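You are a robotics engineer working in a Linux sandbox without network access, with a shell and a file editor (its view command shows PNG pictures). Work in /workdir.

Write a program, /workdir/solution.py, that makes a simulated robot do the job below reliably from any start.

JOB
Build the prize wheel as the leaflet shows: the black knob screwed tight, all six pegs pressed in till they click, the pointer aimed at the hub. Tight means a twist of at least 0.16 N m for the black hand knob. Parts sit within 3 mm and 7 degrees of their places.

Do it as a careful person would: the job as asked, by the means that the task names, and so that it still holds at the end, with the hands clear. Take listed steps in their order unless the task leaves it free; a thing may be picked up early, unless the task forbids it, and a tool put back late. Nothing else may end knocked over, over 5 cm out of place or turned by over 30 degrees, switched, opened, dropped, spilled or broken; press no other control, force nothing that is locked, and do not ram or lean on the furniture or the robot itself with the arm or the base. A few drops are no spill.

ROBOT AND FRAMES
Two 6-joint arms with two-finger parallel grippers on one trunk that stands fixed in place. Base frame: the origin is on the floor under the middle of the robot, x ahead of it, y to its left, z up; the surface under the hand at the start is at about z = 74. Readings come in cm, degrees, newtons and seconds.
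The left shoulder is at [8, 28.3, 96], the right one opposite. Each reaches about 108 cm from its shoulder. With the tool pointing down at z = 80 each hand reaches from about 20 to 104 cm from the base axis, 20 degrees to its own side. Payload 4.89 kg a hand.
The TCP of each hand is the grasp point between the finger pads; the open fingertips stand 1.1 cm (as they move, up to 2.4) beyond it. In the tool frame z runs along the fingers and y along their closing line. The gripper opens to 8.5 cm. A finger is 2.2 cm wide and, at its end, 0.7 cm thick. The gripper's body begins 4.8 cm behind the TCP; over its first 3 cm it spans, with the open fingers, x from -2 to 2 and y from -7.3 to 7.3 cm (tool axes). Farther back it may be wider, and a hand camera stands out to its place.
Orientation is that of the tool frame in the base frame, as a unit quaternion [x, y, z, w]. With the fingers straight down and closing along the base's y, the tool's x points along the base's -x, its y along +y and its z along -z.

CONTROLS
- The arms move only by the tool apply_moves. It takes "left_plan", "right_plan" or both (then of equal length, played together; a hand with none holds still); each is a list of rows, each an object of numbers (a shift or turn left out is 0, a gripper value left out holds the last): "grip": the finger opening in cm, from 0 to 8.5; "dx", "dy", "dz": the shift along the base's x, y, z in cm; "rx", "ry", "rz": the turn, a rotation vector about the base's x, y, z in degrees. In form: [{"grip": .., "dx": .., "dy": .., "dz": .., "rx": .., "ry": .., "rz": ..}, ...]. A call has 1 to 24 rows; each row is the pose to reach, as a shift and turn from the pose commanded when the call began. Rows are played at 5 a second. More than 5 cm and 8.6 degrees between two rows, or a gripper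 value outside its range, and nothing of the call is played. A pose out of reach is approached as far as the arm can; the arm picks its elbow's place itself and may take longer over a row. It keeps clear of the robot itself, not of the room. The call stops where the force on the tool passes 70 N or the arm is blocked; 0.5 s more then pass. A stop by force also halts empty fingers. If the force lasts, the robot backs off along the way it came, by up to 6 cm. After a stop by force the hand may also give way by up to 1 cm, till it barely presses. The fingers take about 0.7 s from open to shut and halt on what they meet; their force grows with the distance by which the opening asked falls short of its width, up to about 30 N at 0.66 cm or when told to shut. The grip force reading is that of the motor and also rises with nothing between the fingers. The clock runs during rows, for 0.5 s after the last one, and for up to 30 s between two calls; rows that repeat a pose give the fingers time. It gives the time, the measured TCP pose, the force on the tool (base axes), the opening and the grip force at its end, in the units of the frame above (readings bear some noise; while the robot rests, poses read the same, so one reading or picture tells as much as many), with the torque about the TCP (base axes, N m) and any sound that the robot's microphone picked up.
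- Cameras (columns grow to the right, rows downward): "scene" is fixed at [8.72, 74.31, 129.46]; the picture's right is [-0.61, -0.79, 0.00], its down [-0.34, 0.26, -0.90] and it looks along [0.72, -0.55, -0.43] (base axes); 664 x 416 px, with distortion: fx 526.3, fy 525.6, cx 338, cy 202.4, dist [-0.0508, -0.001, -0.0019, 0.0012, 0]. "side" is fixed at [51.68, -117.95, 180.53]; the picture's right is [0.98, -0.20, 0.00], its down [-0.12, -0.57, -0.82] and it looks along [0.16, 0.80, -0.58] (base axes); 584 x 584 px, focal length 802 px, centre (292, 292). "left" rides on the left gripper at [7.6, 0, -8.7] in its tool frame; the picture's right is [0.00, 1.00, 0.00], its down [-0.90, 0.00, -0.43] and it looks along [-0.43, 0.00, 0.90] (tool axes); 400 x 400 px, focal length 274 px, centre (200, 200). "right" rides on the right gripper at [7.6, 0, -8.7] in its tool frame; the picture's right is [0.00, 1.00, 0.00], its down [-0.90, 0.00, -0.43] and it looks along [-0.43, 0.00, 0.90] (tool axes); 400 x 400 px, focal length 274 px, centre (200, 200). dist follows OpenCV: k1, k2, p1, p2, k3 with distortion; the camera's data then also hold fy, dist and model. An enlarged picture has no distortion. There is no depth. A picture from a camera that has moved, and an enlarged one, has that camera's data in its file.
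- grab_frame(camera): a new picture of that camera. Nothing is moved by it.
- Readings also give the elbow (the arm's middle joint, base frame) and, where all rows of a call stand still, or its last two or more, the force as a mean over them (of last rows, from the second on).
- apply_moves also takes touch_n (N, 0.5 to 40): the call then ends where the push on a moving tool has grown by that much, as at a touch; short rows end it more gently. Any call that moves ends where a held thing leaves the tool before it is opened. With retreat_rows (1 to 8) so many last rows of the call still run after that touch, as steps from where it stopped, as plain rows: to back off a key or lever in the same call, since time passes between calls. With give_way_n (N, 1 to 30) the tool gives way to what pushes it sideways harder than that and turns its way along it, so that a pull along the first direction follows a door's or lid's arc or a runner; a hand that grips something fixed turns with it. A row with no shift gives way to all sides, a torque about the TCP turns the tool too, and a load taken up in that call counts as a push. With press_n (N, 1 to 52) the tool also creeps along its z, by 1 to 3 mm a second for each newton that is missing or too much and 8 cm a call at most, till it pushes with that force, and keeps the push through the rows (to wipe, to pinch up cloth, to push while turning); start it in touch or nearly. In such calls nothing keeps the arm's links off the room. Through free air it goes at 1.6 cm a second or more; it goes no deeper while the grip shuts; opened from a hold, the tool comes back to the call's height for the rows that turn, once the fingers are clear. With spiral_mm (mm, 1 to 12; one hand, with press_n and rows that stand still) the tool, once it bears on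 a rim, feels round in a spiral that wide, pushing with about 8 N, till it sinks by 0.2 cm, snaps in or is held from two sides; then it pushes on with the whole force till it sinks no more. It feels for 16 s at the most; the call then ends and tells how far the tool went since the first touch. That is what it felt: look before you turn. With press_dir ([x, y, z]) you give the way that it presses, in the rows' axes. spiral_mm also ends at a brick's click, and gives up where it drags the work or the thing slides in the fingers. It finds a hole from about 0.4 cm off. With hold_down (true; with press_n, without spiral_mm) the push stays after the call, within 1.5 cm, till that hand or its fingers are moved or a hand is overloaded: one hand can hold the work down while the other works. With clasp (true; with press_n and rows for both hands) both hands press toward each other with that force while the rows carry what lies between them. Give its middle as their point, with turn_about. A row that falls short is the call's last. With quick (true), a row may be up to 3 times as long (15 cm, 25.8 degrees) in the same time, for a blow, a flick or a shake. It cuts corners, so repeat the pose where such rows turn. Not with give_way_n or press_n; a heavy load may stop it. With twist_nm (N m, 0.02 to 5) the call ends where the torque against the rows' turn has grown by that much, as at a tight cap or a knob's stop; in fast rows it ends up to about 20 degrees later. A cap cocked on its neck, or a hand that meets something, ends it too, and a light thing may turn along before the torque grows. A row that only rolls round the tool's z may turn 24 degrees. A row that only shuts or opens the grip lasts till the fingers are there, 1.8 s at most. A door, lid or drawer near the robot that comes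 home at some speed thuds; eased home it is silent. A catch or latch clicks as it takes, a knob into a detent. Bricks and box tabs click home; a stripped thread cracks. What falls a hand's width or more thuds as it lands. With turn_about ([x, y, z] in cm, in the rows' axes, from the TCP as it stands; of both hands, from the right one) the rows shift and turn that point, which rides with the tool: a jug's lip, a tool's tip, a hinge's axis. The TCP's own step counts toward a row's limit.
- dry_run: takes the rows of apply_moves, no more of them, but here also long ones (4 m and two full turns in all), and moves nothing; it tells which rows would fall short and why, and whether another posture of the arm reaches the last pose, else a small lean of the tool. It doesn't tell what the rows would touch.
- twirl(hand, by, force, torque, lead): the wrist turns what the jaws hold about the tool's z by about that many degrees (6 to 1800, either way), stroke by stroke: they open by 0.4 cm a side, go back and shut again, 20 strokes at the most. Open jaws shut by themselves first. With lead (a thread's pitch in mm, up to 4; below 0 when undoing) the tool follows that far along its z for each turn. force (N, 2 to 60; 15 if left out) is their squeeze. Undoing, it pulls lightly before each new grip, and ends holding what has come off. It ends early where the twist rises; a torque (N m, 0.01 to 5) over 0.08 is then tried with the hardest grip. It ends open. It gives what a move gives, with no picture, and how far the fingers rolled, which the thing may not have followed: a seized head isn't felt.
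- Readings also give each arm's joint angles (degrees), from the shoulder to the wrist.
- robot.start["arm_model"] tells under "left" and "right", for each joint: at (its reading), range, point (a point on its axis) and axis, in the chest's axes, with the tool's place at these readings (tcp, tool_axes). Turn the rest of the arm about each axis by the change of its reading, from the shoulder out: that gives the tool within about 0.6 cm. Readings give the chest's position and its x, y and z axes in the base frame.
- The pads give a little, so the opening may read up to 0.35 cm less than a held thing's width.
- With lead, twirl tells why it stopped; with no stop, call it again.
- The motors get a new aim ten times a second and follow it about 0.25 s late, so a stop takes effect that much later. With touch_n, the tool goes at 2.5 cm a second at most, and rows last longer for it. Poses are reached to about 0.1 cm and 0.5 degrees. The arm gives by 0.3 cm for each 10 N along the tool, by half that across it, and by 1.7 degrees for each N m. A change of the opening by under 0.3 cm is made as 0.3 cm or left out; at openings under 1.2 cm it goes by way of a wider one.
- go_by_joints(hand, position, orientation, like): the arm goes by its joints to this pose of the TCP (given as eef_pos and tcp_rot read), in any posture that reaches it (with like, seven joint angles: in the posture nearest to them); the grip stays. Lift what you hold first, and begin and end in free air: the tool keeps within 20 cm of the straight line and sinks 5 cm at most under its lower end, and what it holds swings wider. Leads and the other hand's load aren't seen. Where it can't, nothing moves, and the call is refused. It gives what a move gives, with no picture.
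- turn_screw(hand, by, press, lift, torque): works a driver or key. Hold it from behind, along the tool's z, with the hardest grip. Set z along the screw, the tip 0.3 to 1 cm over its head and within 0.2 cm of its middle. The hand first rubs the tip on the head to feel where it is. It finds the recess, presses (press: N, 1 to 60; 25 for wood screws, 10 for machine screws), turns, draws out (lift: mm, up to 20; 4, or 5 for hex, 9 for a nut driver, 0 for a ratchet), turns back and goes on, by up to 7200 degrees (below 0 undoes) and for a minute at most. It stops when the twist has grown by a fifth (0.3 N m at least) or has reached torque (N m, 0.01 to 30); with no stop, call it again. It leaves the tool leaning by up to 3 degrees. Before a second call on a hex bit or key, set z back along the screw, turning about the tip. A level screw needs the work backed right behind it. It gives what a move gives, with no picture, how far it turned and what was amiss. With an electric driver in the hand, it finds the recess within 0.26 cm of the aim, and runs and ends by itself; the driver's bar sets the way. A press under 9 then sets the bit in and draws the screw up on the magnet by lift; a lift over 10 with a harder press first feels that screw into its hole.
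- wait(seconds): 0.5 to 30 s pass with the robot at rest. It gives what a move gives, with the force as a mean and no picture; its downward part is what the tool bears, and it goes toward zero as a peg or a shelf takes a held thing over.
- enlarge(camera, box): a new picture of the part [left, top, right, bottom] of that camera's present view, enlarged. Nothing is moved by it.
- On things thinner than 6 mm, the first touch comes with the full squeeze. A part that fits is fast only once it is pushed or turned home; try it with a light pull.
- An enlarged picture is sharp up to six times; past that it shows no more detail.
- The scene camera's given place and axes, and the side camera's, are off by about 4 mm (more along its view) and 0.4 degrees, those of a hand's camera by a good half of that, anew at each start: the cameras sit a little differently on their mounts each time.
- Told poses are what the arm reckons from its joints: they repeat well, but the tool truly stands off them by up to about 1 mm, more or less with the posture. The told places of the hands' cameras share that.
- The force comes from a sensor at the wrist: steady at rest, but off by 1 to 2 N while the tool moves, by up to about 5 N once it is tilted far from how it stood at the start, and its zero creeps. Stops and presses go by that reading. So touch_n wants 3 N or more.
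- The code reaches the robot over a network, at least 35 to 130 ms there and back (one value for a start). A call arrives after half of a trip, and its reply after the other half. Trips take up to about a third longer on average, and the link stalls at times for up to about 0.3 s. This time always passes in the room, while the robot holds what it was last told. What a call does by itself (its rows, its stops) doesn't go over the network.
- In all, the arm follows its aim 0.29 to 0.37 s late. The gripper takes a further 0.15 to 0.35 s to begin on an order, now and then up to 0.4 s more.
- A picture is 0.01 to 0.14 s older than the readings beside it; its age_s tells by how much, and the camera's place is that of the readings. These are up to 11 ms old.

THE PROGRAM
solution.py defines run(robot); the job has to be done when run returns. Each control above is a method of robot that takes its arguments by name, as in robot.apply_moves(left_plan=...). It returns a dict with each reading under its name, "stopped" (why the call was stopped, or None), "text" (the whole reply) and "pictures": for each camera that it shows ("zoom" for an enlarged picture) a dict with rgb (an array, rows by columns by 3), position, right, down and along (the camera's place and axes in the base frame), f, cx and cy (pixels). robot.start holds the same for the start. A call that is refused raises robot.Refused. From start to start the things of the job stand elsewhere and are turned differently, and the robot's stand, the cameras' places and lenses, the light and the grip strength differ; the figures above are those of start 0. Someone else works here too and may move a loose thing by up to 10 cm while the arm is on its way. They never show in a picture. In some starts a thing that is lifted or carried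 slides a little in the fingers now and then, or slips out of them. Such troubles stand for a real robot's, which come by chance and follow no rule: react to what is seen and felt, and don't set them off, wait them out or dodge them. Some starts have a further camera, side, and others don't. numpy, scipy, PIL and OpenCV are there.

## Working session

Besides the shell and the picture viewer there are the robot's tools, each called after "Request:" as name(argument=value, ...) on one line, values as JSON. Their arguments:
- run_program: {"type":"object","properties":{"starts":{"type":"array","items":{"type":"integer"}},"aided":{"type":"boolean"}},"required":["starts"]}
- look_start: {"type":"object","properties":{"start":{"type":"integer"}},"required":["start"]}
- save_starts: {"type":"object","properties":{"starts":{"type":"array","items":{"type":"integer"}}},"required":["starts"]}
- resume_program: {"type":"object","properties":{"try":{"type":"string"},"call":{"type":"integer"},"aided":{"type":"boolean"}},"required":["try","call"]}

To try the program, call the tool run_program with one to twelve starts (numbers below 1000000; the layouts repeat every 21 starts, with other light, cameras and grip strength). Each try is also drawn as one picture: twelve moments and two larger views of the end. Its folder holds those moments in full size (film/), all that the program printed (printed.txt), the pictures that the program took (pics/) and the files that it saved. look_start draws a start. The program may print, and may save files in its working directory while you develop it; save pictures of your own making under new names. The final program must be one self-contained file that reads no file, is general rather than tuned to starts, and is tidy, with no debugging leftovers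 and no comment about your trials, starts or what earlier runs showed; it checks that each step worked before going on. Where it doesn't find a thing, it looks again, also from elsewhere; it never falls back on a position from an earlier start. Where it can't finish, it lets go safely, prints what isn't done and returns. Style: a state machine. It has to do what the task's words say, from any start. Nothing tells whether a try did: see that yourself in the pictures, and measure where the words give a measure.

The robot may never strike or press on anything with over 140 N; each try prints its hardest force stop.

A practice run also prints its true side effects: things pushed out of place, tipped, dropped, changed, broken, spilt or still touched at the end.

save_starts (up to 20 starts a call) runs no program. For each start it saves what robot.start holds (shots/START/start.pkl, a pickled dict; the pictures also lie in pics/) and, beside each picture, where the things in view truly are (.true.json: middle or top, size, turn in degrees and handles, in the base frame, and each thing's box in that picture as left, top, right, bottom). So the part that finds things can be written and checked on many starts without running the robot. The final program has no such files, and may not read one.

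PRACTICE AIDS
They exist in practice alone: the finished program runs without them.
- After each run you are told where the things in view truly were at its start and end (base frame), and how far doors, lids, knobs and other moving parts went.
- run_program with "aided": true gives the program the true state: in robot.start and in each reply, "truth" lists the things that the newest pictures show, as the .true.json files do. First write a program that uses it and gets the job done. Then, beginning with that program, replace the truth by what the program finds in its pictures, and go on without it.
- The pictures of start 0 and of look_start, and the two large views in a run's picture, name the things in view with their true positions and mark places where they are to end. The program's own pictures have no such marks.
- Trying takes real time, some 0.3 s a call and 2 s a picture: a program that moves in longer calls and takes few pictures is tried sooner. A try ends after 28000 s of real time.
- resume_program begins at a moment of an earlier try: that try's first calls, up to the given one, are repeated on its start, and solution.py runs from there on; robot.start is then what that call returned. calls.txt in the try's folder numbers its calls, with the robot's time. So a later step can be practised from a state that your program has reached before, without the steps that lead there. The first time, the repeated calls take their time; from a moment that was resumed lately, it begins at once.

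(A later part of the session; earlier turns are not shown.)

Request:
run_program(starts=[89,90,91,92,93,94,95,96])

```text
start 89: the program ran to its end; ended at 995 s after 488 calls; force stops 0; side effects: none; picture: runs/039_start89/film.png
truly, at the start (base frame, cm): walnut wheel base middle [86.5, 4.4, 77.6], turned -98.0 degrees; white bearing disc middle [66.7, 32.5, 74.4], turned -134.0 degrees; rainbow wheel middle [87.5, 37.0, 75.4], turned -136.0 degrees; thick brass washer middle [88.5, -21.5, 76.3], turned -90.0 degrees; square pointer post middle [88.5, -11.3, 77.3], turned -90.0 degrees; red pointer middle [88.1, -16.5, 76.6], turned 0.0 degrees; white wheel peg middle [71.2, -13.4, 76.2], turned -90.0 degrees; white wheel peg middle [75.8, -13.4, 76.2], turned -90.0 degrees; white wheel peg middle [71.2, -18.0, 76.2], turned -90.0 degrees; white wheel peg middle [75.8, -18.0, 76.2], turned -90.0 degrees; white wheel peg middle [71.2, -22.6, 76.2], turned -90.0 degrees; white wheel peg middle [75.8, -22.6, 76.2], turned -90.0 degrees; black hand knob middle [68.3, 4.4, 75.3], turned 140.0 degrees
truly, at the end (base frame, cm): walnut wheel base middle [86.5, 4.4, 77.6], turned -98.0 degrees; white bearing disc middle [86.7, 6.3, 76.4], turned -142.0 degrees; rainbow wheel middle [86.8, 6.3, 78.2], turned -99.0 degrees; thick brass washer middle [86.8, 6.3, 79.8], turned -147.0 degrees; square pointer post middle [85.1, -4.8, 77.2], turned -8.0 degrees; red pointer middle [85.2, -4.4, 79.1], turned -98.0 degrees; white wheel peg middle [93.7, 9.0, 78.4], turned -35.0 degrees; white wheel peg middle [85.7, -1.0, 78.4], turned -84.0 degrees; white wheel peg middle [87.9, 13.6, 78.4], turned -68.0 degrees; white wheel peg middle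 [92.5, 1.7, 78.4], turned -69.0 degrees; white wheel peg middle [81.0, 10.9, 78.4], turned -54.0 degrees; white wheel peg middle [79.9, 3.6, 78.4], turned -69.0 degrees; black hand knob middle [86.7, 6.3, 81.5], turned 151.0 degrees; gold ball finial middle [68.5, 57.0, 75.1], turned -90.0 degrees; gold ball finial middle [68.5, 62.5, 75.1], turned -90.0 degrees; candy chalkboard middle [68.5, 71.3, 78.4], turned -90.0 degrees
#75 DROP wheel at [87.52 35.93]
#76 aim: the wheel slipped out of the fingers
#119 DROP washer at [ 88.36 -20.96]
#120 aim: the washer slipped out of the fingers
#165 DROP knob at [68.82  4.32]
#166 aim: the knob slipped out of the fingers
#299 DROP peg at [79.52 -4.82]
#300 aim: the peg slipped out of the fingers
#453 DROP pointer at [ 88.86 -16.19]
#454 aim: the pointer slipped out of the fingers
#486 the prize wheel is built

start 90: the program ran to its end; ended at 1498 s after 734 calls; force stops 0; side effects: wheel post on the floor; picture: runs/039_start90/film.png
truly, at the start (base frame, cm): walnut wheel base middle [80.9, 7.5, 77.6], turned -70.0 degrees; white bearing disc middle [63.1, 7.8, 74.4], turned -5.0 degrees; rainbow wheel middle [75.9, 35.2, 75.4], turned -99.0 degrees; thick brass washer middle [83.7, -26.6, 76.3], turned 88.0 degrees; square pointer post middle [83.5, -16.3, 77.3], turned -90.0 degrees; red pointer middle [83.1, -21.5, 76.6], turned 0.0 degrees; white wheel peg middle [66.2, -18.4, 76.2], turned -90.0 degrees; white wheel peg middle [70.8, -18.4, 76.2], turned -90.0 degrees; white wheel peg middle [66.2, -23.0, 76.2], turned -90.0 degrees; white wheel peg middle [70.8, -23.0, 76.2], turned -90.0 degrees; white wheel peg middle [66.2, -27.6, 76.2], turned -90.0 degrees; white wheel peg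 middle [70.8, -27.6, 76.2], turned -90.0 degrees; black hand knob middle [64.6, -11.5, 75.3], turned 131.0 degrees
truly, at the end (base frame, cm): walnut wheel base middle [80.9, 7.4, 77.6], turned -71.0 degrees; white bearing disc middle [80.3, 9.2, 76.4], turned 2.0 degrees; rainbow wheel middle [80.3, 9.2, 78.2], turned -73.0 degrees; thick brass washer middle [80.3, 9.2, 79.8], turned -177.0 degrees; square pointer post middle [18.4, -28.3, 1.0], turned -105.0 degrees; red pointer middle [83.1, -21.7, 76.6], turned 1.0 degrees; white wheel peg middle [85.4, 14.6, 78.4], turned -74.0 degrees; white wheel peg middle [87.5, 7.5, 78.4], turned -73.0 degrees; white wheel peg middle [78.2, 16.3, 78.4], turned -58.0 degrees; white wheel peg middle [73.1, 10.9, 78.4], turned -58.0 degrees; white wheel peg middle [75.2, 3.8, 78.4], turned -73.0 degrees; white wheel peg middle [82.4, 2.1, 78.5], turned -74.0 degrees; black hand knob middle [80.3, 9.2, 81.5], turned 57.0 degrees; gold ball finial middle [63.5, 52.0, 75.1], turned -90.0 degrees; gold ball finial middle [63.5, 57.5, 75.1], turned -90.0 degrees; candy chalkboard middle [63.5, 66.3, 78.4], turned -90.0 degrees
#62 DROP disc at [63.58  7.91]
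#63 aim: the disc slipped out of the fingers
#124 DROP washer at [80.76  3.89]
#125 aim: the washer slipped out of the fingers
#139 drag: the washer was hemmed in
#163 aim: the washer slipped out of the fingers
#210 DROP knob at [ 65.13 -10.78]
#211 aim: the knob slipped out of the fingers
#391 DROP peg at [ 71.21 -26.73]
#392 aim: the peg slipped out of the fingers
#531 DROP post at [ 83.59 -15.89]
#532 aim: the post slipped out of the fingers
#576 find: the post is nowhere to be seen
#612 set_down: the post slipped out of the fingers
#652 find: the post is nowhere to be seen
#691 find: the post is nowhere to be seen
#731 find: the post is nowhere to be seen
#732 not done: post, pointer

start 91: the program ran to its end; ended at 768 s after 410 calls; force stops 0; side effects: none; picture: runs/039_start91/film.png
truly, at the start (base frame, cm): walnut wheel base middle [80.5, -1.0, 77.6], turned -96.0 degrees; white bearing disc middle [74.6, 37.6, 74.4], turned -179.0 degrees; rainbow wheel middle [91.2, 30.7, 75.4], turned -140.0 degrees; thick brass washer middle [88.5, -26.5, 76.3], turned -90.0 degrees; square pointer post middle [88.5, -16.3, 77.3], turned -90.0 degrees; red pointer middle [88.1, -21.5, 76.6], turned 0.0 degrees; white wheel peg middle [71.2, -18.4, 76.2], turned -90.0 degrees; white wheel peg middle [75.8, -18.4, 76.2], turned -90.0 degrees; white wheel peg middle [71.2, -23.0, 76.2], turned -90.0 degrees; white wheel peg middle [75.8, -23.0, 76.2], turned -90.0 degrees; white wheel peg middle [71.2, -27.6, 76.2], turned -90.0 degrees; white wheel peg middle [75.8, -27.6, 76.2], turned -90.0 degrees; black hand knob middle [65.0, -5.4, 75.3], turned -46.0 degrees
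truly, at the end (base frame, cm): walnut wheel base middle [80.5, -1.0, 77.6], turned -96.0 degrees; white bearing disc middle [80.7, 0.9, 76.4], turned -149.0 degrees; rainbow wheel middle [80.7, 0.9, 78.2], turned -96.0 degrees; thick brass washer middle [84.7, -17.4, 75.3], turned -90.0 degrees; square pointer post middle [88.5, -16.3, 77.3], turned -90.0 degrees; red pointer middle [88.1, -21.5, 76.6], turned 0.0 degrees; white wheel peg middle [71.2, -18.4, 76.2], turned -90.0 degrees; white wheel peg middle [75.8, -18.4, 76.2], turned -90.0 degrees; white wheel peg middle [71.2, -23.0, 76.2], turned -90.0 degrees; white wheel peg middle [75.8, -23.0, 76.2], turned -90.0 degrees; white wheel peg middle [71.2, -27.6, 76.2], turned -90.0 degrees; white wheel peg middle [75.8, -27.6, 76.2], turned -90.0 degrees; black hand knob middle [65.0, -5.4, 75.3], turned -46.0 degrees; gold ball finial middle [68.5, 52.0, 75.1], turned -90.0 degrees; gold ball finial middle [68.5, 57.5, 75.1], turned -90.0 degrees; candy chalkboard middle [68.5, 66.3, 78.4], turned -90.0 degrees
#53 DROP disc at [79.37  8.51]
#54 aim: the disc slipped out of the fingers
#116 DROP washer at [ 84.77 -13.5 ]
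#117 aim: the washer slipped out of the fingers
#134 drag: the washer was hemmed in
#217 find: the washer is nowhere to be seen
#302 find: the washer is nowhere to be seen
#324 pick: the right arm was stopped on its way
#385 find: the washer is nowhere to be seen
#407 pick: the right arm was stopped on its way
#408 not done: washer, knob, peg, peg, peg, peg, peg, peg, post, pointer

start 92: the program ran to its end; ended at 1151 s after 576 calls; force stops 0; side effects: none; picture: runs/039_start92/film.png
truly, at the start (base frame, cm): walnut wheel base middle [89.5, 21.3, 77.6], turned -80.0 degrees; white bearing disc middle [71.4, 18.0, 74.4], turned 125.0 degrees; rainbow wheel middle [84.5, 49.1, 75.4], turned 56.0 degrees; thick brass washer middle [93.1, -14.3, 76.3], turned 127.0 degrees; square pointer post middle [93.5, -1.3, 77.3], turned -90.0 degrees; red pointer middle [93.5, -5.6, 76.6], turned -3.0 degrees; white wheel peg middle [76.2, -3.4, 76.2], turned -90.0 degrees; white wheel peg middle [80.8, -3.4, 76.2], turned -90.0 degrees; white wheel peg middle [76.2, -8.0, 76.2], turned -90.0 degrees; white wheel peg middle [80.8, -8.0, 76.2], turned -90.0 degrees; white wheel peg middle [76.2, -12.6, 76.2], turned -90.0 degrees; white wheel peg middle [80.8, -12.6, 76.2], turned -90.0 degrees; black hand knob middle [84.2, 2.4, 75.3], turned 13.0 degrees
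truly, at the end (base frame, cm): walnut wheel base middle [89.6, 21.3, 77.6], turned -81.0 degrees; white bearing disc middle [89.3, 23.1, 76.4], turned 137.0 degrees; rainbow wheel middle [89.3, 23.1, 78.2], turned -78.0 degrees; thick brass washer middle [89.3, 23.1, 79.8], turned 129.0 degrees; square pointer post middle [91.1, 12.1, 77.2], turned -80.0 degrees; red pointer middle [91.0, 12.4, 79.1], turned -80.0 degrees; white wheel peg middle [83.8, 18.2, 78.4], turned 87.0 degrees; white wheel peg middle [96.3, 20.8, 78.4], turned -79.0 degrees; white wheel peg middle [94.8, 28.1, 78.4], turned -86.0 degrees; white wheel peg middle [87.8, 30.4, 78.4], turned -48.0 degrees; white wheel peg middle [90.8, 15.9, 78.4], turned -64.0 degrees; white wheel peg middle [82.3, 25.5, 78.4], turned -43.0 degrees; black hand knob middle [89.3, 23.1, 81.5], turned -15.0 degrees; gold ball finial middle [73.5, 67.0, 75.1], turned -90.0 degrees
#55 DROP disc at [76.45 19.51]
#56 aim: the disc slipped out of the fingers
#94 DROP wheel at [88.38 27.7 ]
#95 aim: the wheel slipped out of the fingers
#143 DROP washer at [81.06  0.21]
#144 set_down: the washer slipped out of the fingers
#362 DROP peg at [78.82  4.22]
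#363 aim: the peg slipped out of the fingers
#435 DROP post at [92.22  4.45]
#436 aim: the post slipped out of the fingers
#481 set_down: the post slipped out of the fingers
#574 the prize wheel is built

start 93: the program ran to its end; ended at 898 s after 454 calls; force stops 0; side effects: none; picture: runs/039_start93/film.png
truly, at the start (base frame, cm): walnut wheel base middle [88.2, 5.8, 77.6], turned -95.0 degrees; white bearing disc middle [70.6, 33.2, 74.4], turned 50.0 degrees; rainbow wheel middle [88.8, 34.8, 75.4], turned -151.0 degrees; thick brass washer middle [88.5, -21.5, 76.3], turned -90.0 degrees; square pointer post middle [88.5, -11.3, 77.3], turned -90.0 degrees; red pointer middle [88.1, -16.5, 76.6], turned 0.0 degrees; white wheel peg middle [71.2, -13.4, 76.2], turned -90.0 degrees; white wheel peg middle [75.8, -13.4, 76.2], turned -90.0 degrees; white wheel peg middle [71.2, -18.0, 76.2], turned -90.0 degrees; white wheel peg middle [75.8, -18.0, 76.2], turned -90.0 degrees; white wheel peg middle [71.2, -22.6, 76.2], turned -90.0 degrees; white wheel peg middle [75.8, -22.6, 76.2], turned -90.0 degrees; black hand knob middle [68.6, 1.2, 75.3], turned 158.0 degrees
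truly, at the end (base frame, cm): walnut wheel base middle [88.2, 5.9, 77.6], turned -94.0 degrees; white bearing disc middle [88.3, 7.8, 76.4], turned 31.0 degrees; rainbow wheel middle [88.3, 7.7, 78.2], turned -96.0 degrees; thick brass washer middle [88.4, 7.8, 79.8], turned -21.0 degrees; square pointer post middle [87.5, -3.4, 77.2], turned -4.0 degrees; red pointer middle [87.5, -3.1, 79.1], turned -94.0 degrees; white wheel peg middle [94.3, 3.4, 78.4], turned -82.0 degrees; white wheel peg middle [87.6, 0.4, 78.4], turned -66.0 degrees; white wheel peg middle [89.1, 15.1, 78.4], turned -65.0 degrees; white wheel peg middle [95.1, 10.8, 78.4], turned -66.0 degrees; white wheel peg middle [81.6, 4.7, 78.4], turned -67.0 degrees; white wheel peg middle [82.4, 12.1, 78.4], turned -65.0 degrees; black hand knob middle [88.3, 7.8, 81.5], turned -144.0 degrees; gold ball finial middle [68.5, 57.0, 75.1], turned -90.0 degrees; gold ball finial middle [68.5, 62.5, 75.1], turned -90.0 degrees; candy chalkboard middle [68.5, 71.3, 78.4], turned -90.0 degrees
#99 DROP washer at [ 88.45 -15.22]
#100 aim: the washer slipped out of the fingers
#140 pick: the knob is not where it was
#373 DROP post at [ 88.53 -11.08]
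#374 aim: the post slipped out of the fingers
#419 DROP pointer at [ 88.96 -16.15]
#420 aim: the pointer slipped out of the fingers
#452 the prize wheel is built

start 94: the program ran to its end; ended at 951 s after 456 calls; force stops 0; side effects: wheel knob on the floor; picture: runs/039_start94/film.png
truly, at the start (base frame, cm): walnut wheel base middle [83.4, 14.1, 77.6], turned 14.0 degrees; white bearing disc middle [68.9, 42.3, 74.4], turned -13.0 degrees; rainbow wheel middle [84.0, 38.9, 75.4], turned 81.0 degrees; thick brass washer middle [88.5, -11.5, 76.3], turned -90.0 degrees; square pointer post middle [88.5, -1.3, 77.3], turned -90.0 degrees; red pointer middle [88.2, -6.2, 76.6], turned -2.0 degrees; white wheel peg middle [71.2, -3.4, 76.2], turned -90.0 degrees; white wheel peg middle [75.8, -3.4, 76.2], turned -90.0 degrees; white wheel peg middle [71.2, -8.0, 76.2], turned -90.0 degrees; white wheel peg middle [75.8, -8.0, 76.2], turned -90.0 degrees; white wheel peg middle [71.2, -12.6, 76.2], turned -90.0 degrees; white wheel peg middle [75.8, -12.6, 76.2], turned -90.0 degrees; black hand knob middle [63.7, 5.8, 75.3], turned -144.0 degrees
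truly, at the end (base frame, cm): walnut wheel base middle [83.4, 14.1, 77.6], turned 14.0 degrees; white bearing disc middle [81.6, 13.6, 76.4], turned -44.0 degrees; rainbow wheel middle [81.6, 13.6, 78.2], turned 14.0 degrees; thick brass washer middle [81.6, 13.6, 79.8], turned -105.0 degrees; square pointer post middle [88.5, -1.3, 77.3], turned -90.0 degrees; red pointer middle [88.2, -6.2, 76.6], turned -2.0 degrees; white wheel peg middle [71.2, -3.4, 76.2], turned -90.0 degrees; white wheel peg middle [75.8, -3.4, 76.2], turned -90.0 degrees; white wheel peg middle [71.2, -8.0, 76.2], turned -90.0 degrees; white wheel peg middle [75.8, -8.0, 76.2], turned -90.0 degrees; white wheel peg middle [71.2, -12.6, 76.2], turned -90.0 degrees; white wheel peg middle [75.8, -12.6, 76.2], turned -90.0 degrees; black hand knob middle [-30.2, -42.9, 1.5], turned -51.0 degrees; gold ball finial middle [68.5, 67.0, 75.1], turned -90.0 degrees; gold ball finial middle [68.5, 72.5, 75.1], turned -90.0 degrees
#107 DROP washer at [86.86 -6.16]
#108 aim: the washer slipped out of the fingers
#151 DROP knob at [76.14 11.22]
#152 aim: the knob slipped out of the fingers
#224 find: the knob is nowhere to be seen
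#298 find: the knob is nowhere to be seen
#374 find: the knob is nowhere to be seen
#453 find: the knob is nowhere to be seen
#454 not done: knob, peg, peg, peg, peg, peg, peg, post, pointer

start 95: the program ran to its end; ended at 1110 s after 542 calls; force stops 0; side effects: none; picture: runs/039_start95/film.png
truly, at the start (base frame, cm): walnut wheel base middle [90.3, 20.7, 77.6], turned -95.0 degrees; white bearing disc middle [71.7, 25.0, 74.4], turned -13.0 degrees; rainbow wheel middle [91.0, 51.9, 75.4], turned -28.0 degrees; thick brass washer middle [93.5, -11.5, 76.3], turned -90.0 degrees; square pointer post middle [93.5, -1.3, 77.3], turned -90.0 degrees; red pointer middle [93.1, -6.9, 76.6], turned 4.0 degrees; white wheel peg middle [76.2, -3.4, 76.2], turned -90.0 degrees; white wheel peg middle [80.8, -3.4, 76.2], turned -90.0 degrees; white wheel peg middle [76.2, -8.0, 76.2], turned -90.0 degrees; white wheel peg middle [80.8, -8.0, 76.2], turned -90.0 degrees; white wheel peg middle [76.2, -12.6, 76.2], turned -90.0 degrees; white wheel peg middle [80.8, -12.6, 76.2], turned -90.0 degrees; black hand knob middle [69.0, 4.4, 75.3], turned -15.0 degrees
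truly, at the end (base frame, cm): walnut wheel base middle [90.2, 20.6, 77.6], turned -97.0 degrees; white bearing disc middle [90.5, 22.5, 76.4], turned -19.0 degrees; rainbow wheel middle [90.4, 22.5, 78.2], turned -97.0 degrees; thick brass washer middle [90.4, 22.5, 79.8], turned -97.0 degrees; square pointer post middle [89.0, 11.4, 77.2], turned -95.0 degrees; red pointer middle [89.1, 11.7, 79.1], turned -97.0 degrees; white wheel peg middle [89.6, 15.1, 78.5], turned -68.0 degrees; white wheel peg middle [91.3, 29.8, 78.5], turned -81.0 degrees; white wheel peg middle [96.4, 18.0, 78.5], turned -68.0 degrees; white wheel peg middle [97.3, 25.4, 78.4], turned -67.0 degrees; white wheel peg middle [83.6, 19.6, 78.4], turned -68.0 degrees; white wheel peg middle [84.5, 26.9, 78.4], turned -66.0 degrees; black hand knob middle [90.4, 22.5, 81.5], turned 32.0 degrees; gold ball finial middle [73.5, 67.0, 75.1], turned -90.0 degrees
#104 DROP washer at [ 92.78 -10.86]
#105 set_down: the washer slipped out of the fingers
#165 pick: the knob is not where it was
#188 DROP knob at [79.85 10.1 ]
#189 aim: the knob slipped out of the fingers
#463 DROP post at [92.85 -0.98]
#464 aim: the post slipped out of the fingers
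#509 DROP pointer at [91.1   2.48]
#510 aim: the pointer slipped out of the fingers
#540 the prize wheel is built

start 96: the program ran to its end; ended at 1206 s after 621 calls; force stops 0; side effects: none; picture: runs/039_start96/film.png
truly, at the start (base frame, cm): walnut wheel base middle [86.3, 19.0, 77.6], turned -83.0 degrees; white bearing disc middle [69.2, 18.9, 74.4], turned -126.0 degrees; rainbow wheel middle [85.6, 51.1, 75.4], turned -43.0 degrees; thick brass washer middle [88.5, -11.5, 76.3], turned -90.0 degrees; square pointer post middle [88.5, -1.3, 77.3], turned -90.0 degrees; red pointer middle [88.0, -6.9, 76.6], turned 1.0 degrees; white wheel peg middle [71.2, -3.4, 76.2], turned -90.0 degrees; white wheel peg middle [75.8, -3.4, 76.2], turned -90.0 degrees; white wheel peg middle [71.2, -8.0, 76.2], turned -90.0 degrees; white wheel peg middle [75.8, -8.0, 76.2], turned -90.0 degrees; white wheel peg middle [71.2, -12.6, 76.2], turned -90.0 degrees; white wheel peg middle [75.8, -12.6, 76.2], turned -90.0 degrees; black hand knob middle [70.9, 10.3, 75.3], turned -14.0 degrees
truly, at the end (base frame, cm): walnut wheel base middle [86.2, 19.0, 77.6], turned -85.0 degrees; white bearing disc middle [86.1, 20.9, 76.4], turned -122.0 degrees; rainbow wheel middle [86.1, 20.9, 78.2], turned -92.0 degrees; thick brass washer middle [86.1, 20.9, 79.8], turned 168.0 degrees; square pointer post middle [87.0, 9.8, 77.2], turned -175.0 degrees; red pointer middle [87.0, 10.2, 79.1], turned -85.0 degrees; white wheel peg middle [79.8, 24.9, 78.5], turned -45.0 degrees; white wheel peg middle [79.5, 17.4, 78.4], turned 131.0 degrees; white wheel peg middle [92.6, 24.4, 78.4], turned -77.0 degrees; white wheel peg middle [85.8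, 13.5, 78.4], turned -63.0 degrees; white wheel peg middle [92.3, 17.0, 78.4], turned -79.0 degrees; white wheel peg middle [86.3, 28.3, 78.4], turned -61.0 degrees; black hand knob middle [86.0, 20.9, 81.5], turned -78.0 degrees; gold ball finial middle [68.5, 67.0, 75.1], turned -90.0 degrees
#54 DROP disc at [78.8  19.99]
#55 aim: the disc slipped out of the fingers
#115 DROP washer at [87.41  1.94]
#116 aim: the washer slipped out of the fingers
#159 DROP knob at [72.75 11.55]
#160 aim: the knob slipped out of the fingers
#337 DROP peg at [71.81 -2.57]
#338 aim: the peg slipped out of the fingers
#380 DROP peg at [80.85  4.45]
#381 aim: the peg slipped out of the fingers
#497 DROP peg at [70.94 -2.92]
#498 aim: the peg slipped out of the fingers
#546 DROP post at [88.14 -0.95]
#547 aim: the post slipped out of the fingers
#588 DROP pointer at [87.78 -0.79]
#589 aim: the pointer slipped out of the fingers
#619 the prize wheel is built
```

```bash
cd /workdir && ls && wc -l src/*.py && cat build.sh && ls runs | tail -30
```

```text
build.sh
dev
pics
runs
shots
solution.py
src
start0
  125 src/1_geometry.py
  217 src/2_kit.py
  349 src/3_vision.py
  241 src/4_arm.py
  176 src/5_plan.py
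  208 src/6_bench.py
  511 src/7_job.py
 1827 total
#!/bin/bash
# build.sh [final]
cd /workdir; cat src/[1-9]_*.py > solution.py
[ "$1" = final ] || cat dev/footer.py >> solution.py
python3 -c "import ast;ast.parse(open('/workdir/solution.py').read())" && wc -l solution.py
036_start67
036_start68
037_start60
037_start69
037_start70
037_start71
037_start72
037_start73
037_start74
037_start75
038_start76
038_start77
038_start78
038_start79
038_start80
038_start81
038_start82
038_start84
038_start85
038_start86
038_start87
038_start88
039_start89
039_start90
039_start91
039_start92
039_start93
039_start94
039_start95
039_start96
```

```bash
cd /workdir && cat src/7_job.py
```

```text
# ---------------------------------------------------------------------------- the job

STATIONS = ((75, 36), (76, -18), (78, 8), (88, 45), (88, 15), (88, -15), (62, -15), (62, 15), (62, 45), (75, 62), (75, -42))
RELAY_STATIONS = ((64, 5), (64, -20), (64, 30), (82, 5))
CALIBRATION_VIEWS = ((0, 0, (0, 0, 16)), (65, 0, (3, 4, 9)), (30, 25, (-1, -3, 12)),    # turn, lean, spot in the tool frame
                     (-30, -15, (5, 4, 12)), (-65, 0, (3, -4, 9)), (0, 0, (0, 0, 6)))
VIEW_TURNS = (0, 70, -70, 130)
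KNOB_TIGHT, KNOB_AIM = 0.19, 0.25       # N m; both have a margin over the 0.16 asked for
MAX_ROLL, MAX_STROKES = 145, 14
MAX_SETBACKS = 12                       # in one step


class State(enum.Enum):
    SURVEY = enum.auto()
    CALIBRATE = enum.auto()
    CHOOSE = enum.auto()
    PULL = enum.auto()
    FIND = enum.auto()
    PLAN = enum.auto()
    DRAG = enum.auto()
    PICK = enum.auto()
    SET_DOWN = enum.auto()
    AIM = enum.auto()
    INSERT = enum.auto()
    THREAD = enum.auto()
    TIGHTEN = enum.auto()
    CLICK = enum.auto()
    PRESS = enum.auto()
    CHECK = enum.auto()
    RECOVER = enum.auto()
    LEAVE = enum.auto()
    DONE = enum.auto()


class Job:
    """The state machine: each state is the method of its name and returns the next state."""

    def __init__(self, robot):
        self.robot = robot
        self.arms = [Arm(robot, 'left'), Arm(robot, 'right')]
        self.arm = self.arms[0]         # the arm at work
        self.bench = Bench()
        self.step = None                # the step in hand
        self.part = None                # the loose part chosen for it
        self.grasp = None               # how that part is taken
        self.rest = None                # where it is set down on its way, if it takes two grasps
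        self.goal = None                # where the held part is to go
        self.lost_at = None             # where the hand was when it last came up empty
        self.tried = []                 # the hand's headings in the picks since the last good one
        self.setbacks = 0

    def run(self):
        state = State.SURVEY
        while state is not State.DONE:
            try:
                state = getattr(self, state.name.lower())()
            except (Setback, self.robot.Refused) as trouble:
                print(f'{state.name.lower()}: {trouble}')
                self.setbacks += 1
                state = State.RECOVER
            if self.setbacks > MAX_SETBACKS and state is State.RECOVER:
                state = State.LEAVE if self.setbacks <= MAX_SETBACKS + 3 else State.DONE
        left = ', '.join(step.kind.name for step in self.bench.todo)
        print(f'not done: {left}' if left else 'the prize wheel is built')

    # ------------------------------------------------------------------------ the hands

    def other(self, arm):
        return self.arms[arm is self.arms[0]]

    def park(self, arm):
        """Takes an arm out of the way; a load stays over the table, where it came from."""
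        spot = PARKING * (1, arm.side, 1)
        if arm.load:
            arm.travel(arm.aloft(self.part.pose @ inv(arm.hold)))
        elif norm(arm.pose[:3, 3] - spot) > 3:
            arm.travel(tool_at(spot, arm.outward(spot)))

    def use(self, arm):
        """Gives the table to one arm."""
        self.park(self.other(arm))
        self.arm = arm
        return arm

    def gap(self):
        """How far the held part is above its goal."""
        return (self.arm.pose @ self.arm.hold)[2, 3] - self.goal[2, 3]

    def release(self):
        """Lets go and backs off; the part counts as loose until its step is checked."""
        arm = self.arm
        self.part = Sighting(arm.load, arm.pose @ arm.hold, 1.0)
        self.bench.note(self.part)
        arm.load = None
        arm.set_grip(arm.width + LET_GO)
        arm.go(arm.within_reach(raised(arm.aim, self.part.kind.top + 0.3)), step=1.0)

    def put(self, rest):
        """Sets the held part down by touch."""
        arm = self.use(self.arm)
        turn = best_turn(arm, arm.load, arm.hold, arm.width, rest, self.bench.obstacles())[1]
        tool = rest @ frame(yaw=turn) @ inv(arm.hold)
        arm.travel(arm.within_reach(raised(tool, 1.5 - arm.load.bottom)))
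        arm.move(raised(tool, -0.05), step=0.4, touch_n=5)
        self.release()

    def grasps(self, part, snug=True):
        """The ways to take a loose part, the easiest first; one from a side that was tried in vain counts as harder."""
        grasps = find_grasps(self.arms, part.kind, part.pose, self.bench.around(part), snug)
        for grasp in grasps:
            grasp.cost += 3 * sum(abs(wrap(yaw_of(grasp.tool) - yaw)) < 40 for yaw in self.tried)
        return sorted(grasps, key=lambda grasp: grasp.cost)

    def direct_way(self, part):
        """The cost and the grasp that take a part to its seat in one go."""
        return easiest(self.grasps(part), part.kind, part.pose, self.bench.seat(self.step), self.bench.obstacles(but=part))

    # ------------------------------------------------------------------------ the cameras

    @property
    def view_turn(self):
        """After each setback things are looked at from another side."""
        return VIEW_TURNS[self.setbacks % len(VIEW_TURNS)]

    def stations(self, places=STATIONS):
        """Views of the table from one place after another."""
        for point in np.c_[places, np.zeros(len(places))]:
            free = [arm for arm in self.arms if arm.load is None]
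            arm = self.use(min(free, key=lambda arm: norm(arm.shoulder - point)))
            arm.travel(arm.vantage(point, 23), grip=WIDE)
            yield arm.look()

    def wheel_views(self):
        """Near views of the fitted wheel, a quarter at a time."""
        arm, wheel = self.arm, self.bench.wheel
        if wheel is not None:
            middle = apply(wheel, (0, 0, WHEEL_FACE - WHEEL_SEAT))
            self.use(arm).travel(arm.vantage(middle, 15, self.view_turn), grip=WIDE)
            for angle in range(45, 360, 90):
                yield arm.look(middle + 4.5 * direction(yaw_of(arm.pose) + angle), 12)

    def search(self, found):
        """Looks over the table until found() holds; tells whether it came to that."""
        views = self.stations()
        while not found():
            view = next(views, None)
            if view is None:
                return False
            self.bench.scan(view)
        return True

    def measure_base(self):
        """Measures the base from above, or seeks it, and returns the view. A hand with the wheel in it can't see it."""
        bench, worker = self.bench, self.arm
        try:
            for _ in range(4):
                arm = self.use(self.other(worker) if worker.load is WHEEL else worker)
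                middle = apply(bench.base, (2.5, 0, 0))
                arm.travel(arm.vantage(middle, 22), grip=None if arm.load else WIDE)
                view = arm.look_past()
                if not bench.track([view], whole=True):
                    if not bench.spot_base(arm.look_past()) and not any(map(bench.spot_base, self.stations())):
                        break
                elif norm(apply(bench.base, (2.5, 0, 0)) - middle) < 1.5:
                    return view
            raise Setback('the base is nowhere to be seen')
        finally:
            self.arm = worker

    def examine(self, part):
        """Measures a loose part from two sides. Tells whether it is there, and forgets it if not."""
        arm, kind, bench = self.arm, part.kind, self.bench
        above = arm.vantage(part.middle, 12 + kind.radius / 2, self.view_turn)
        views = []
        for aside in (-3.5, 3.5):
            arm.travel(arm.within_reach(above @ frame((0, aside, 0))), grip=WIDE)
            views.append(arm.look(part.middle, 2 * kind.radius + 6))
        seen = [new for new in bench.spot(kind, views[0]) if new.near(part, 3)]
        seen.sort(key=lambda new: norm(new.middle - part.middle))
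        pose, quality = measure(kind, views, [new.pose for new in seen if new.same(seen[0])] + [part.pose])
        fair = kind.fallen_fit if kind.lying(pose) else FAIR_FIT
        there = quality > fair and kind.lowest(pose) > -0.3 and filled(kind, views[0], pose) > 0.5
        bench.forget(part)
        if not there:
            bench.mistaken.append(part)
        if not there or kind.lowest(pose) < 0.3 or kind.lying(pose):
            view = arm.look()
            bench.scan(view)
            bench.trays = tray_edges(view)
        if there:
            part.pose, part.score = pose, 1.0
            bench.note(part)
        return there

    def glance(self, part, slack, rise=0.0, fair=0.4):
        """Makes sure from near that a loose part is still in its place, and corrects that place."""
        kind = part.kind
        view = self.arm.look(part.middle, 2 * kind.radius + 4)
        pose, quality = refine(kind.marks_in(part.pose), [view], part.pose, slack, rise, turn=kind.turn_spread(part.pose))
        if quality < fair or apart(pose, part.pose) > 2 * slack:
            self.bench.forget(part)
            raise Setback(f'the {kind.name} is not where it was')
        part.pose = raised(pose, part.pose[2, 3] - pose[2, 3])

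    # ------------------------------------------------------------------------ states

    def survey(self):
        """Looks till the base and a part of each kind are seen well. What stays unsure is sought again in its turn."""
        bench = self.bench
        self.search(bench.complete)
        if bench.base is None or not bench.rounds():
            bench.mistaken.clear()
            raise Setback('the kit is nowhere to be seen')
        return State.CALIBRATE

    def calibrate(self):
        """Finds how each camera sits on its hand, and the table's height, from several views of a round part."""
        bench = self.bench
        for arm in reversed(self.arms):
            if arm.calibrated:
                continue
            part = bench.yardstick(arm)
            bench.mistaken.append(part)
            self.use(arm).travel(arm.vantage(part.middle, 16), grip=WIDE)
            self.glance(part, 1.0, rise=1.0, fair=FAIR_FIT)
            middle, views = part.middle, []
            for turn, lean, spot in CALIBRATION_VIEWS:
                arm.go(arm.within_reach(tool_at(middle, arm.outward(middle) + turn, lean) @ frame(-np.array(spot))))
                views.append(arm.look(middle, 2 * part.kind.radius + 3.5))
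            mount, pose, quality = fit_mount(part.kind, views, part.pose)
            if quality < 0.7:
                bench.forget(part)
                raise Setback(f'the {arm.name} camera could not be calibrated')
            arm.mount, arm.calibrated = mount, True
            arm.table += pose[2, 3] - part.pose[2, 3]
            arm.aim = raised(arm.aim, part.pose[2, 3] - pose[2, 3])
        bench.mistaken.clear()
        self.measure_base()
        return State.CHOOSE

    def choose(self):
        """Takes the next step; of the holes, the farthest comes first, so that no peg stands in the hand's way."""
        bench = self.bench
        if not bench.todo:
            return State.LEAVE
        alike = [step for step in bench.todo if step.kind is bench.todo[0].kind]
        self.step = max(alike, key=lambda step: norm(bench.seat(step)[:2, 3] - self.arms[0].shoulder[:2]))
        return State.FIND if placeable(self.arms, self.step.kind, bench.seat(self.step), bench.fixtures()) else State.PULL

    def pull(self):
        """Draws a base that stands too far off into reach, by the knob or else the wheel's hub."""
        bench = self.bench
        bench.trays = tray_edges(self.measure_base())
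        handle = next((step for step in reversed(bench.built) if step.kind in (WHEEL, KNOB)), None)
        obstacles = clear_of(bench.base[:, 3], bench.obstacles())
        grasps = handle and find_grasps(self.arms, handle.kind, bench.seat(handle), obstacles)
        shift = bench.way_into_reach(self.arms) if grasps else None
        if shift is not None:
            grasp = grasps[0]
            arm = self.use(grasp.arm)
            arm.travel(raised(grasp.tool, handle.kind.top), grip=grasp.width + JAW_GAP)
            arm.go(grasp.tool, step=0.5, touch_n=8)
            arm.set_grip(0)
            arm.move(frame(shift) @ arm.aim, step=0.3, touch_n=18)
            arm.set_grip(grasp.width + JAW_GAP)
        raise Setback(f'the seat of the {self.step.kind.name} was out of reach')

    def find(self):
        """Chooses a part and measures it: first one that is in the way or was dropped, then the surest and handiest."""
        kind, bench = self.step.kind, self.bench
        bench.trays = NO_OBSTACLES
        if not self.search(lambda: bench.sightings(kind)):
            bench.mistaken.clear()
            self.setbacks += 2
            raise Setback(f'the {kind.name} is nowhere to be seen')
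        ways = {part: self.direct_way(part) for part in bench.sightings(kind)}

        def rank(part):
            off_tray = abs(part.pose[2, 3] - kind.tray) > 0.1
            dropped = off_tray and self.lost_at is not None and apart(part.pose, self.lost_at) < 20
            in_the_way = part.sure and apart(part.pose, bench.base) < 11
            return min(ways[part][0], 12) * (kind is PEG) - 25 * part.score - 20 * dropped - 40 * in_the_way
        self.part = min(ways, key=rank)
        grasp = ways[self.part][1]
        self.use(grasp.arm if grasp else min(self.arms, key=lambda arm: norm(arm.shoulder - self.part.middle)))
        return State.PLAN if self.examine(self.part) else State.FIND

    def plan(self):
        """Chooses hand and grasp. A part that can't go to its seat in one grasp goes to a free place first."""
        part, bench = self.part, self.bench
        self.grasp, self.rest = self.direct_way(part)[1], None
        if self.grasp:
            return State.PICK
        grasps = self.grasps(part) or self.grasps(part, snug=False)
        if not grasps:
            return State.DRAG
        best = math.inf, None, None
        for view in self.stations(RELAY_STATIONS):
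            spots = free_spots(view, part.kind.width / 2 + 2.6)[:6]
            way = plan_rest(grasps, part.kind, part.pose, spots, bench.seat(self.step), bench.obstacles(but=part), self.arms)
            best = min(best, way, key=lambda way: way[0])
            if best[0] < DEAD_END:
                break
        _, self.grasp, self.rest = best
        if self.grasp is None:
            bench.forget(part)
            raise Setback(f'there is no free place for the {part.kind.name}')
        return State.PICK

    def drag(self):
        """Draws a part that the fingers can't get round into the open, under the shut fingertips."""
        part, obstacles = self.part, self.bench.around(self.part)
        top = (*part.middle[:2], apply(part.pose, part.kind.points)[:, 2].max())
        tools = [tool_at(top, yaw, lean) @ frame((0, 0, -tip_length(0))) for yaw in range(0, 360, 30) for lean in (0, 15)]
        ways = [(strain(arm, tool, 0, 3, obstacles), arm, tool) for arm in self.arms for tool in tools]
        cost, arm, tool = min(ways, key=lambda way: way[0])
        self.bench.forget(part)
        if cost < math.inf:
            self.use(arm).travel(raised(tool, 1.5), grip=0)
            arm.move(raised(tool, -0.3), step=0.25, touch_n=4)
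            arm.move(frame(way_out(part.kind, part.pose, obstacles)) @ arm.aim, step=0.25, press_n=4, press_dir=DOWN)
        raise Setback(f'the {part.kind.name} was hemmed in')

    def pick(self):
        """Takes the part after a last look, and tells by the opening that it is between the pads."""
        grasp, part, kind = self.grasp, self.part, self.part.kind
        arm, hold = self.use(grasp.arm), inv(grasp.tool) @ part.pose
        above = apply(part.pose, kind.points)[:, 2].max() - arm.lowest(grasp.tool) + 0.5
        hover = arm.vantage(part.middle, 10) if kind.lying(part.pose) else arm.within_reach(raised(grasp.tool, above + 1.5))
        self.tried.append(yaw_of(grasp.tool))
        arm.travel(hover, grip=grasp.width + JAW_GAP)
        self.glance(part, 0.4)
        tool = part.pose @ inv(hold)
        if kind.lying(part.pose):
            arm.travel(raised(tool, above + 1.5))
        arm.go(raised(tool, above), step=1.0)
        arm.go(tool, step=0.5, touch_n=8)
        arm.set_grip(0)
        self.bench.forget(part)
        if abs(arm.opening - grasp.width) > (0.4 if grasp.snug else grasp.width / 2):
            arm.set_grip(grasp.width + JAW_GAP)
            raise Setback(f'the fingers did not get hold of the {kind.name}')
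        arm.load, arm.width, arm.hold = kind, arm.opening, inv(arm.pose) @ part.pose
        arm.hold[1, 3] = hold[1, 3]
        if kind is KNOB and apart(part.pose, self.bench.base) < 0.5:
            self.goal = part.pose
            return State.THREAD
        arm.go(raised(arm.aim, 0.8 - kind.bottom), step=0.4)
        self.lost_at, self.tried = None, []
        return State.AIM if self.rest is None else State.SET_DOWN

    def set_down(self):
        """Puts the part on its resting place, from where it is taken anew."""
        self.put(self.rest)
        self.setbacks += 1
        return State.FIND if self.setbacks <= MAX_SETBACKS else State.LEAVE

    def aim(self):
        """Carries the part near its seat, backed off so that the camera sees past it, and measures the seat."""
        arm, step, bench = self.use(self.arm), self.step, self.bench
        kind, seat = step.kind, bench.seat(step)
        cost, turn = best_turn(arm, kind, arm.hold, arm.width, seat, bench.obstacles())
        if cost == math.inf:
            self.rest = self.part.pose
            return State.SET_DOWN
        tool = seat @ frame(yaw=turn) @ inv(arm.hold)
        back = (step.hover + self.setbacks % 3) / tool[2, 2] ** 2
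        views = []
        for aside in (5, -5) if kind is WHEEL else (0,):
            (arm.go if views else arm.travel)(arm.within_reach(tool @ frame((0, aside, -back))))
            views.append(arm.look_past(seat[:3, 3], 5) if step.marks else arm.look_past())
        if step.marks:
            bench.hide(views[0], KNOB, PEG)
            seen, quality = refine(step.marks, views, seat, 0.4, turn=0)
            found = quality > 0.5 and apart(seen, seat) < 0.5
            seat = seen if quality > FAIR_FIT else seat
        else:
            found, seat = bench.track(views, whole=False), bench.seat(step)
        if not found:
            raise Setback(f'the seat of the {kind.name} is not where it was')
        self.goal = seat @ frame(yaw=turn)
        return State.INSERT

    def insert(self):
        """Lowers the part by touch; where it bears on a rim, the hand feels for the hole."""
        arm, kind = self.arm, self.step.kind
        tool = self.goal @ inv(arm.hold)
        arm.snapped = False
        arm.go(arm.within_reach(raised(tool, self.step.hover)), raised(tool, kind.stroke + 1.0), step=1.5)
        arm.move(raised(tool, -0.05), step=0.25, touch_n=5)
        if kind is KNOB:
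            return State.THREAD
        entered = kind.stroke - 0.3
        for force in (6, 10, 10, 14, 14):
            if arm.snapped or self.gap() < (entered if kind is PEG else 0.07):
                break
            if force > 6 and self.gap() > entered:
                arm.press(force, spiral_mm=4)
            else:
                arm.press(force, rows=8)
            if self.gap() > 0.3 and kind is not PEG:
                arm.move(raised(arm.aim, -self.gap() - 0.05), step=0.25, touch_n=5)
        if self.gap() > entered - 0.1 * (kind is not PEG) and not arm.snapped:
            raise Setback(f'the {kind.name} does not go in')
        if kind is PEG:
            return State.CLICK
        self.release()
        return State.CHECK

    def thread(self):
        """Turns the knob under a light push, then tries it with a light pull."""
        arm, axis = self.arm, self.goal[:3, 3]
        for _ in range(2):
            arm.press(3)
            arm.screw(axis, arm.roll + MAX_ROLL, 6, press_n=3, press_dir=DOWN, twist_nm=0.1)
            arm.ease_off()
            level = arm.aim
            if arm.move(raised(level, 0.6), step=0.06, touch_n=3):
                arm.go(level)
                return State.TIGHTEN
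            arm.screw(axis, arm.roll - MAX_ROLL, 8)
        raise Setback('the knob has not caught the thread')

    def tighten(self):
        """Runs the knob down in strokes, and ends in small steps till the wrist feels it tight."""
        arm, axis, twist = self.arm, self.goal[:3, 3], 0.0
        for _ in range(MAX_STROKES):
            arm.set_grip(KNOB.width + JAW_GAP)
            zero = arm.twist
            arm.screw(axis, -KNOB.period * ((MAX_ROLL + 15 - arm.roll) // KNOB.period), 8)
            arm.set_grip(0)
            if arm.screw(axis, arm.roll + MAX_ROLL, 3.5, THREAD_PITCH, twist_nm=0.1):
                for _ in range(8):
                    if twist < KNOB_AIM:
                        arm.screw(axis, 3, 1)
                        twist = max(twist, arm.twist - zero)
            if twist > KNOB_TIGHT:
                break
        self.release()
        if twist <= KNOB_TIGHT:
            raise Setback('the knob does not get tight')
        return State.CHECK

    def click(self):
        """Presses the peg in the fingers till it snaps in, or till it slides in them."""
        arm = self.arm
        for force in (12, 15, 20, 27):
            if not arm.snapped and self.gap() > -0.2:
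                arm.wring((arm.pose @ arm.hold)[:3, 3], 6, force)
        self.release()
        return State.CHECK if arm.snapped else State.PRESS

    def press(self):
        """Presses a peg that stands in its hole with the shut fingertips."""
        arm, top = self.arm, apply(self.goal, (0, 0, PEG.top))
        tool = arm.facing(top, tip_length(0))
        arm.travel(raised(tool, 1.5), grip=0)
        for force in (15, 25, 35):
            if not arm.move(raised(tool, -0.6), step=0.25, touch_n=5):
                raise Setback('the peg has fallen out of its hole')
            if arm.pose[2, 3] - tool[2, 3] < 0.1:
                return State.CHECK
            arm.wring(top, 15, force)
            arm.ease_off()
            arm.go(raised(tool, 1.5), step=0.5)
            if arm.snapped:
                return State.CHECK
        raise Setback('the peg has not clicked')

    def check(self):
        """Looks whether the part is on its seat, and where base and wheel stand now."""
        step, bench = self.step, self.bench
        bench.forget(self.part)
        bench.enter(step, done=True)
        view = self.measure_base()
        if step.kind is not WHEEL and filled(step.kind, view, bench.seat(step)) < 0.25:
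            bench.enter(step, done=False)
            raise Setback(f'the {step.kind.name} is not on its seat')
        self.setbacks = 0
        return State.CHOOSE

    def recover(self):
        """Backs off and looks again at what may have changed. A part that keeps failing is put back and taken anew."""
        arm, bench = self.arm, self.bench
        if not all(a.calibrated for a in self.arms):
            return State.SURVEY
        if arm.move(arm.aloft(arm.aim), step=0.5, touch_n=7) and arm.load:
            self.release()
        if arm.load:
            self.measure_base()
            if self.setbacks % 3 == 0 and self.rest is None:
                self.rest = self.part.pose
            return State.AIM if self.rest is None else State.SET_DOWN
        self.lost_at = frame((*arm.aim[:2, 3], 0))
        arm.travel(arm.vantage(self.lost_at[:3, 3], 23), grip=WIDE)
        below = arm.look()
        for view in (self.measure_base(), below, *self.wheel_views()):
            bench.scan(view)
        return State.CHOOSE

    def leave(self):
        """Puts back what is still held and takes both hands clear."""
        if self.arm.load:
            self.put(self.part.pose)
        for arm in self.arms:
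            self.park(arm)
        return State.DONE


def run(robot):
    Job(robot).run()
```

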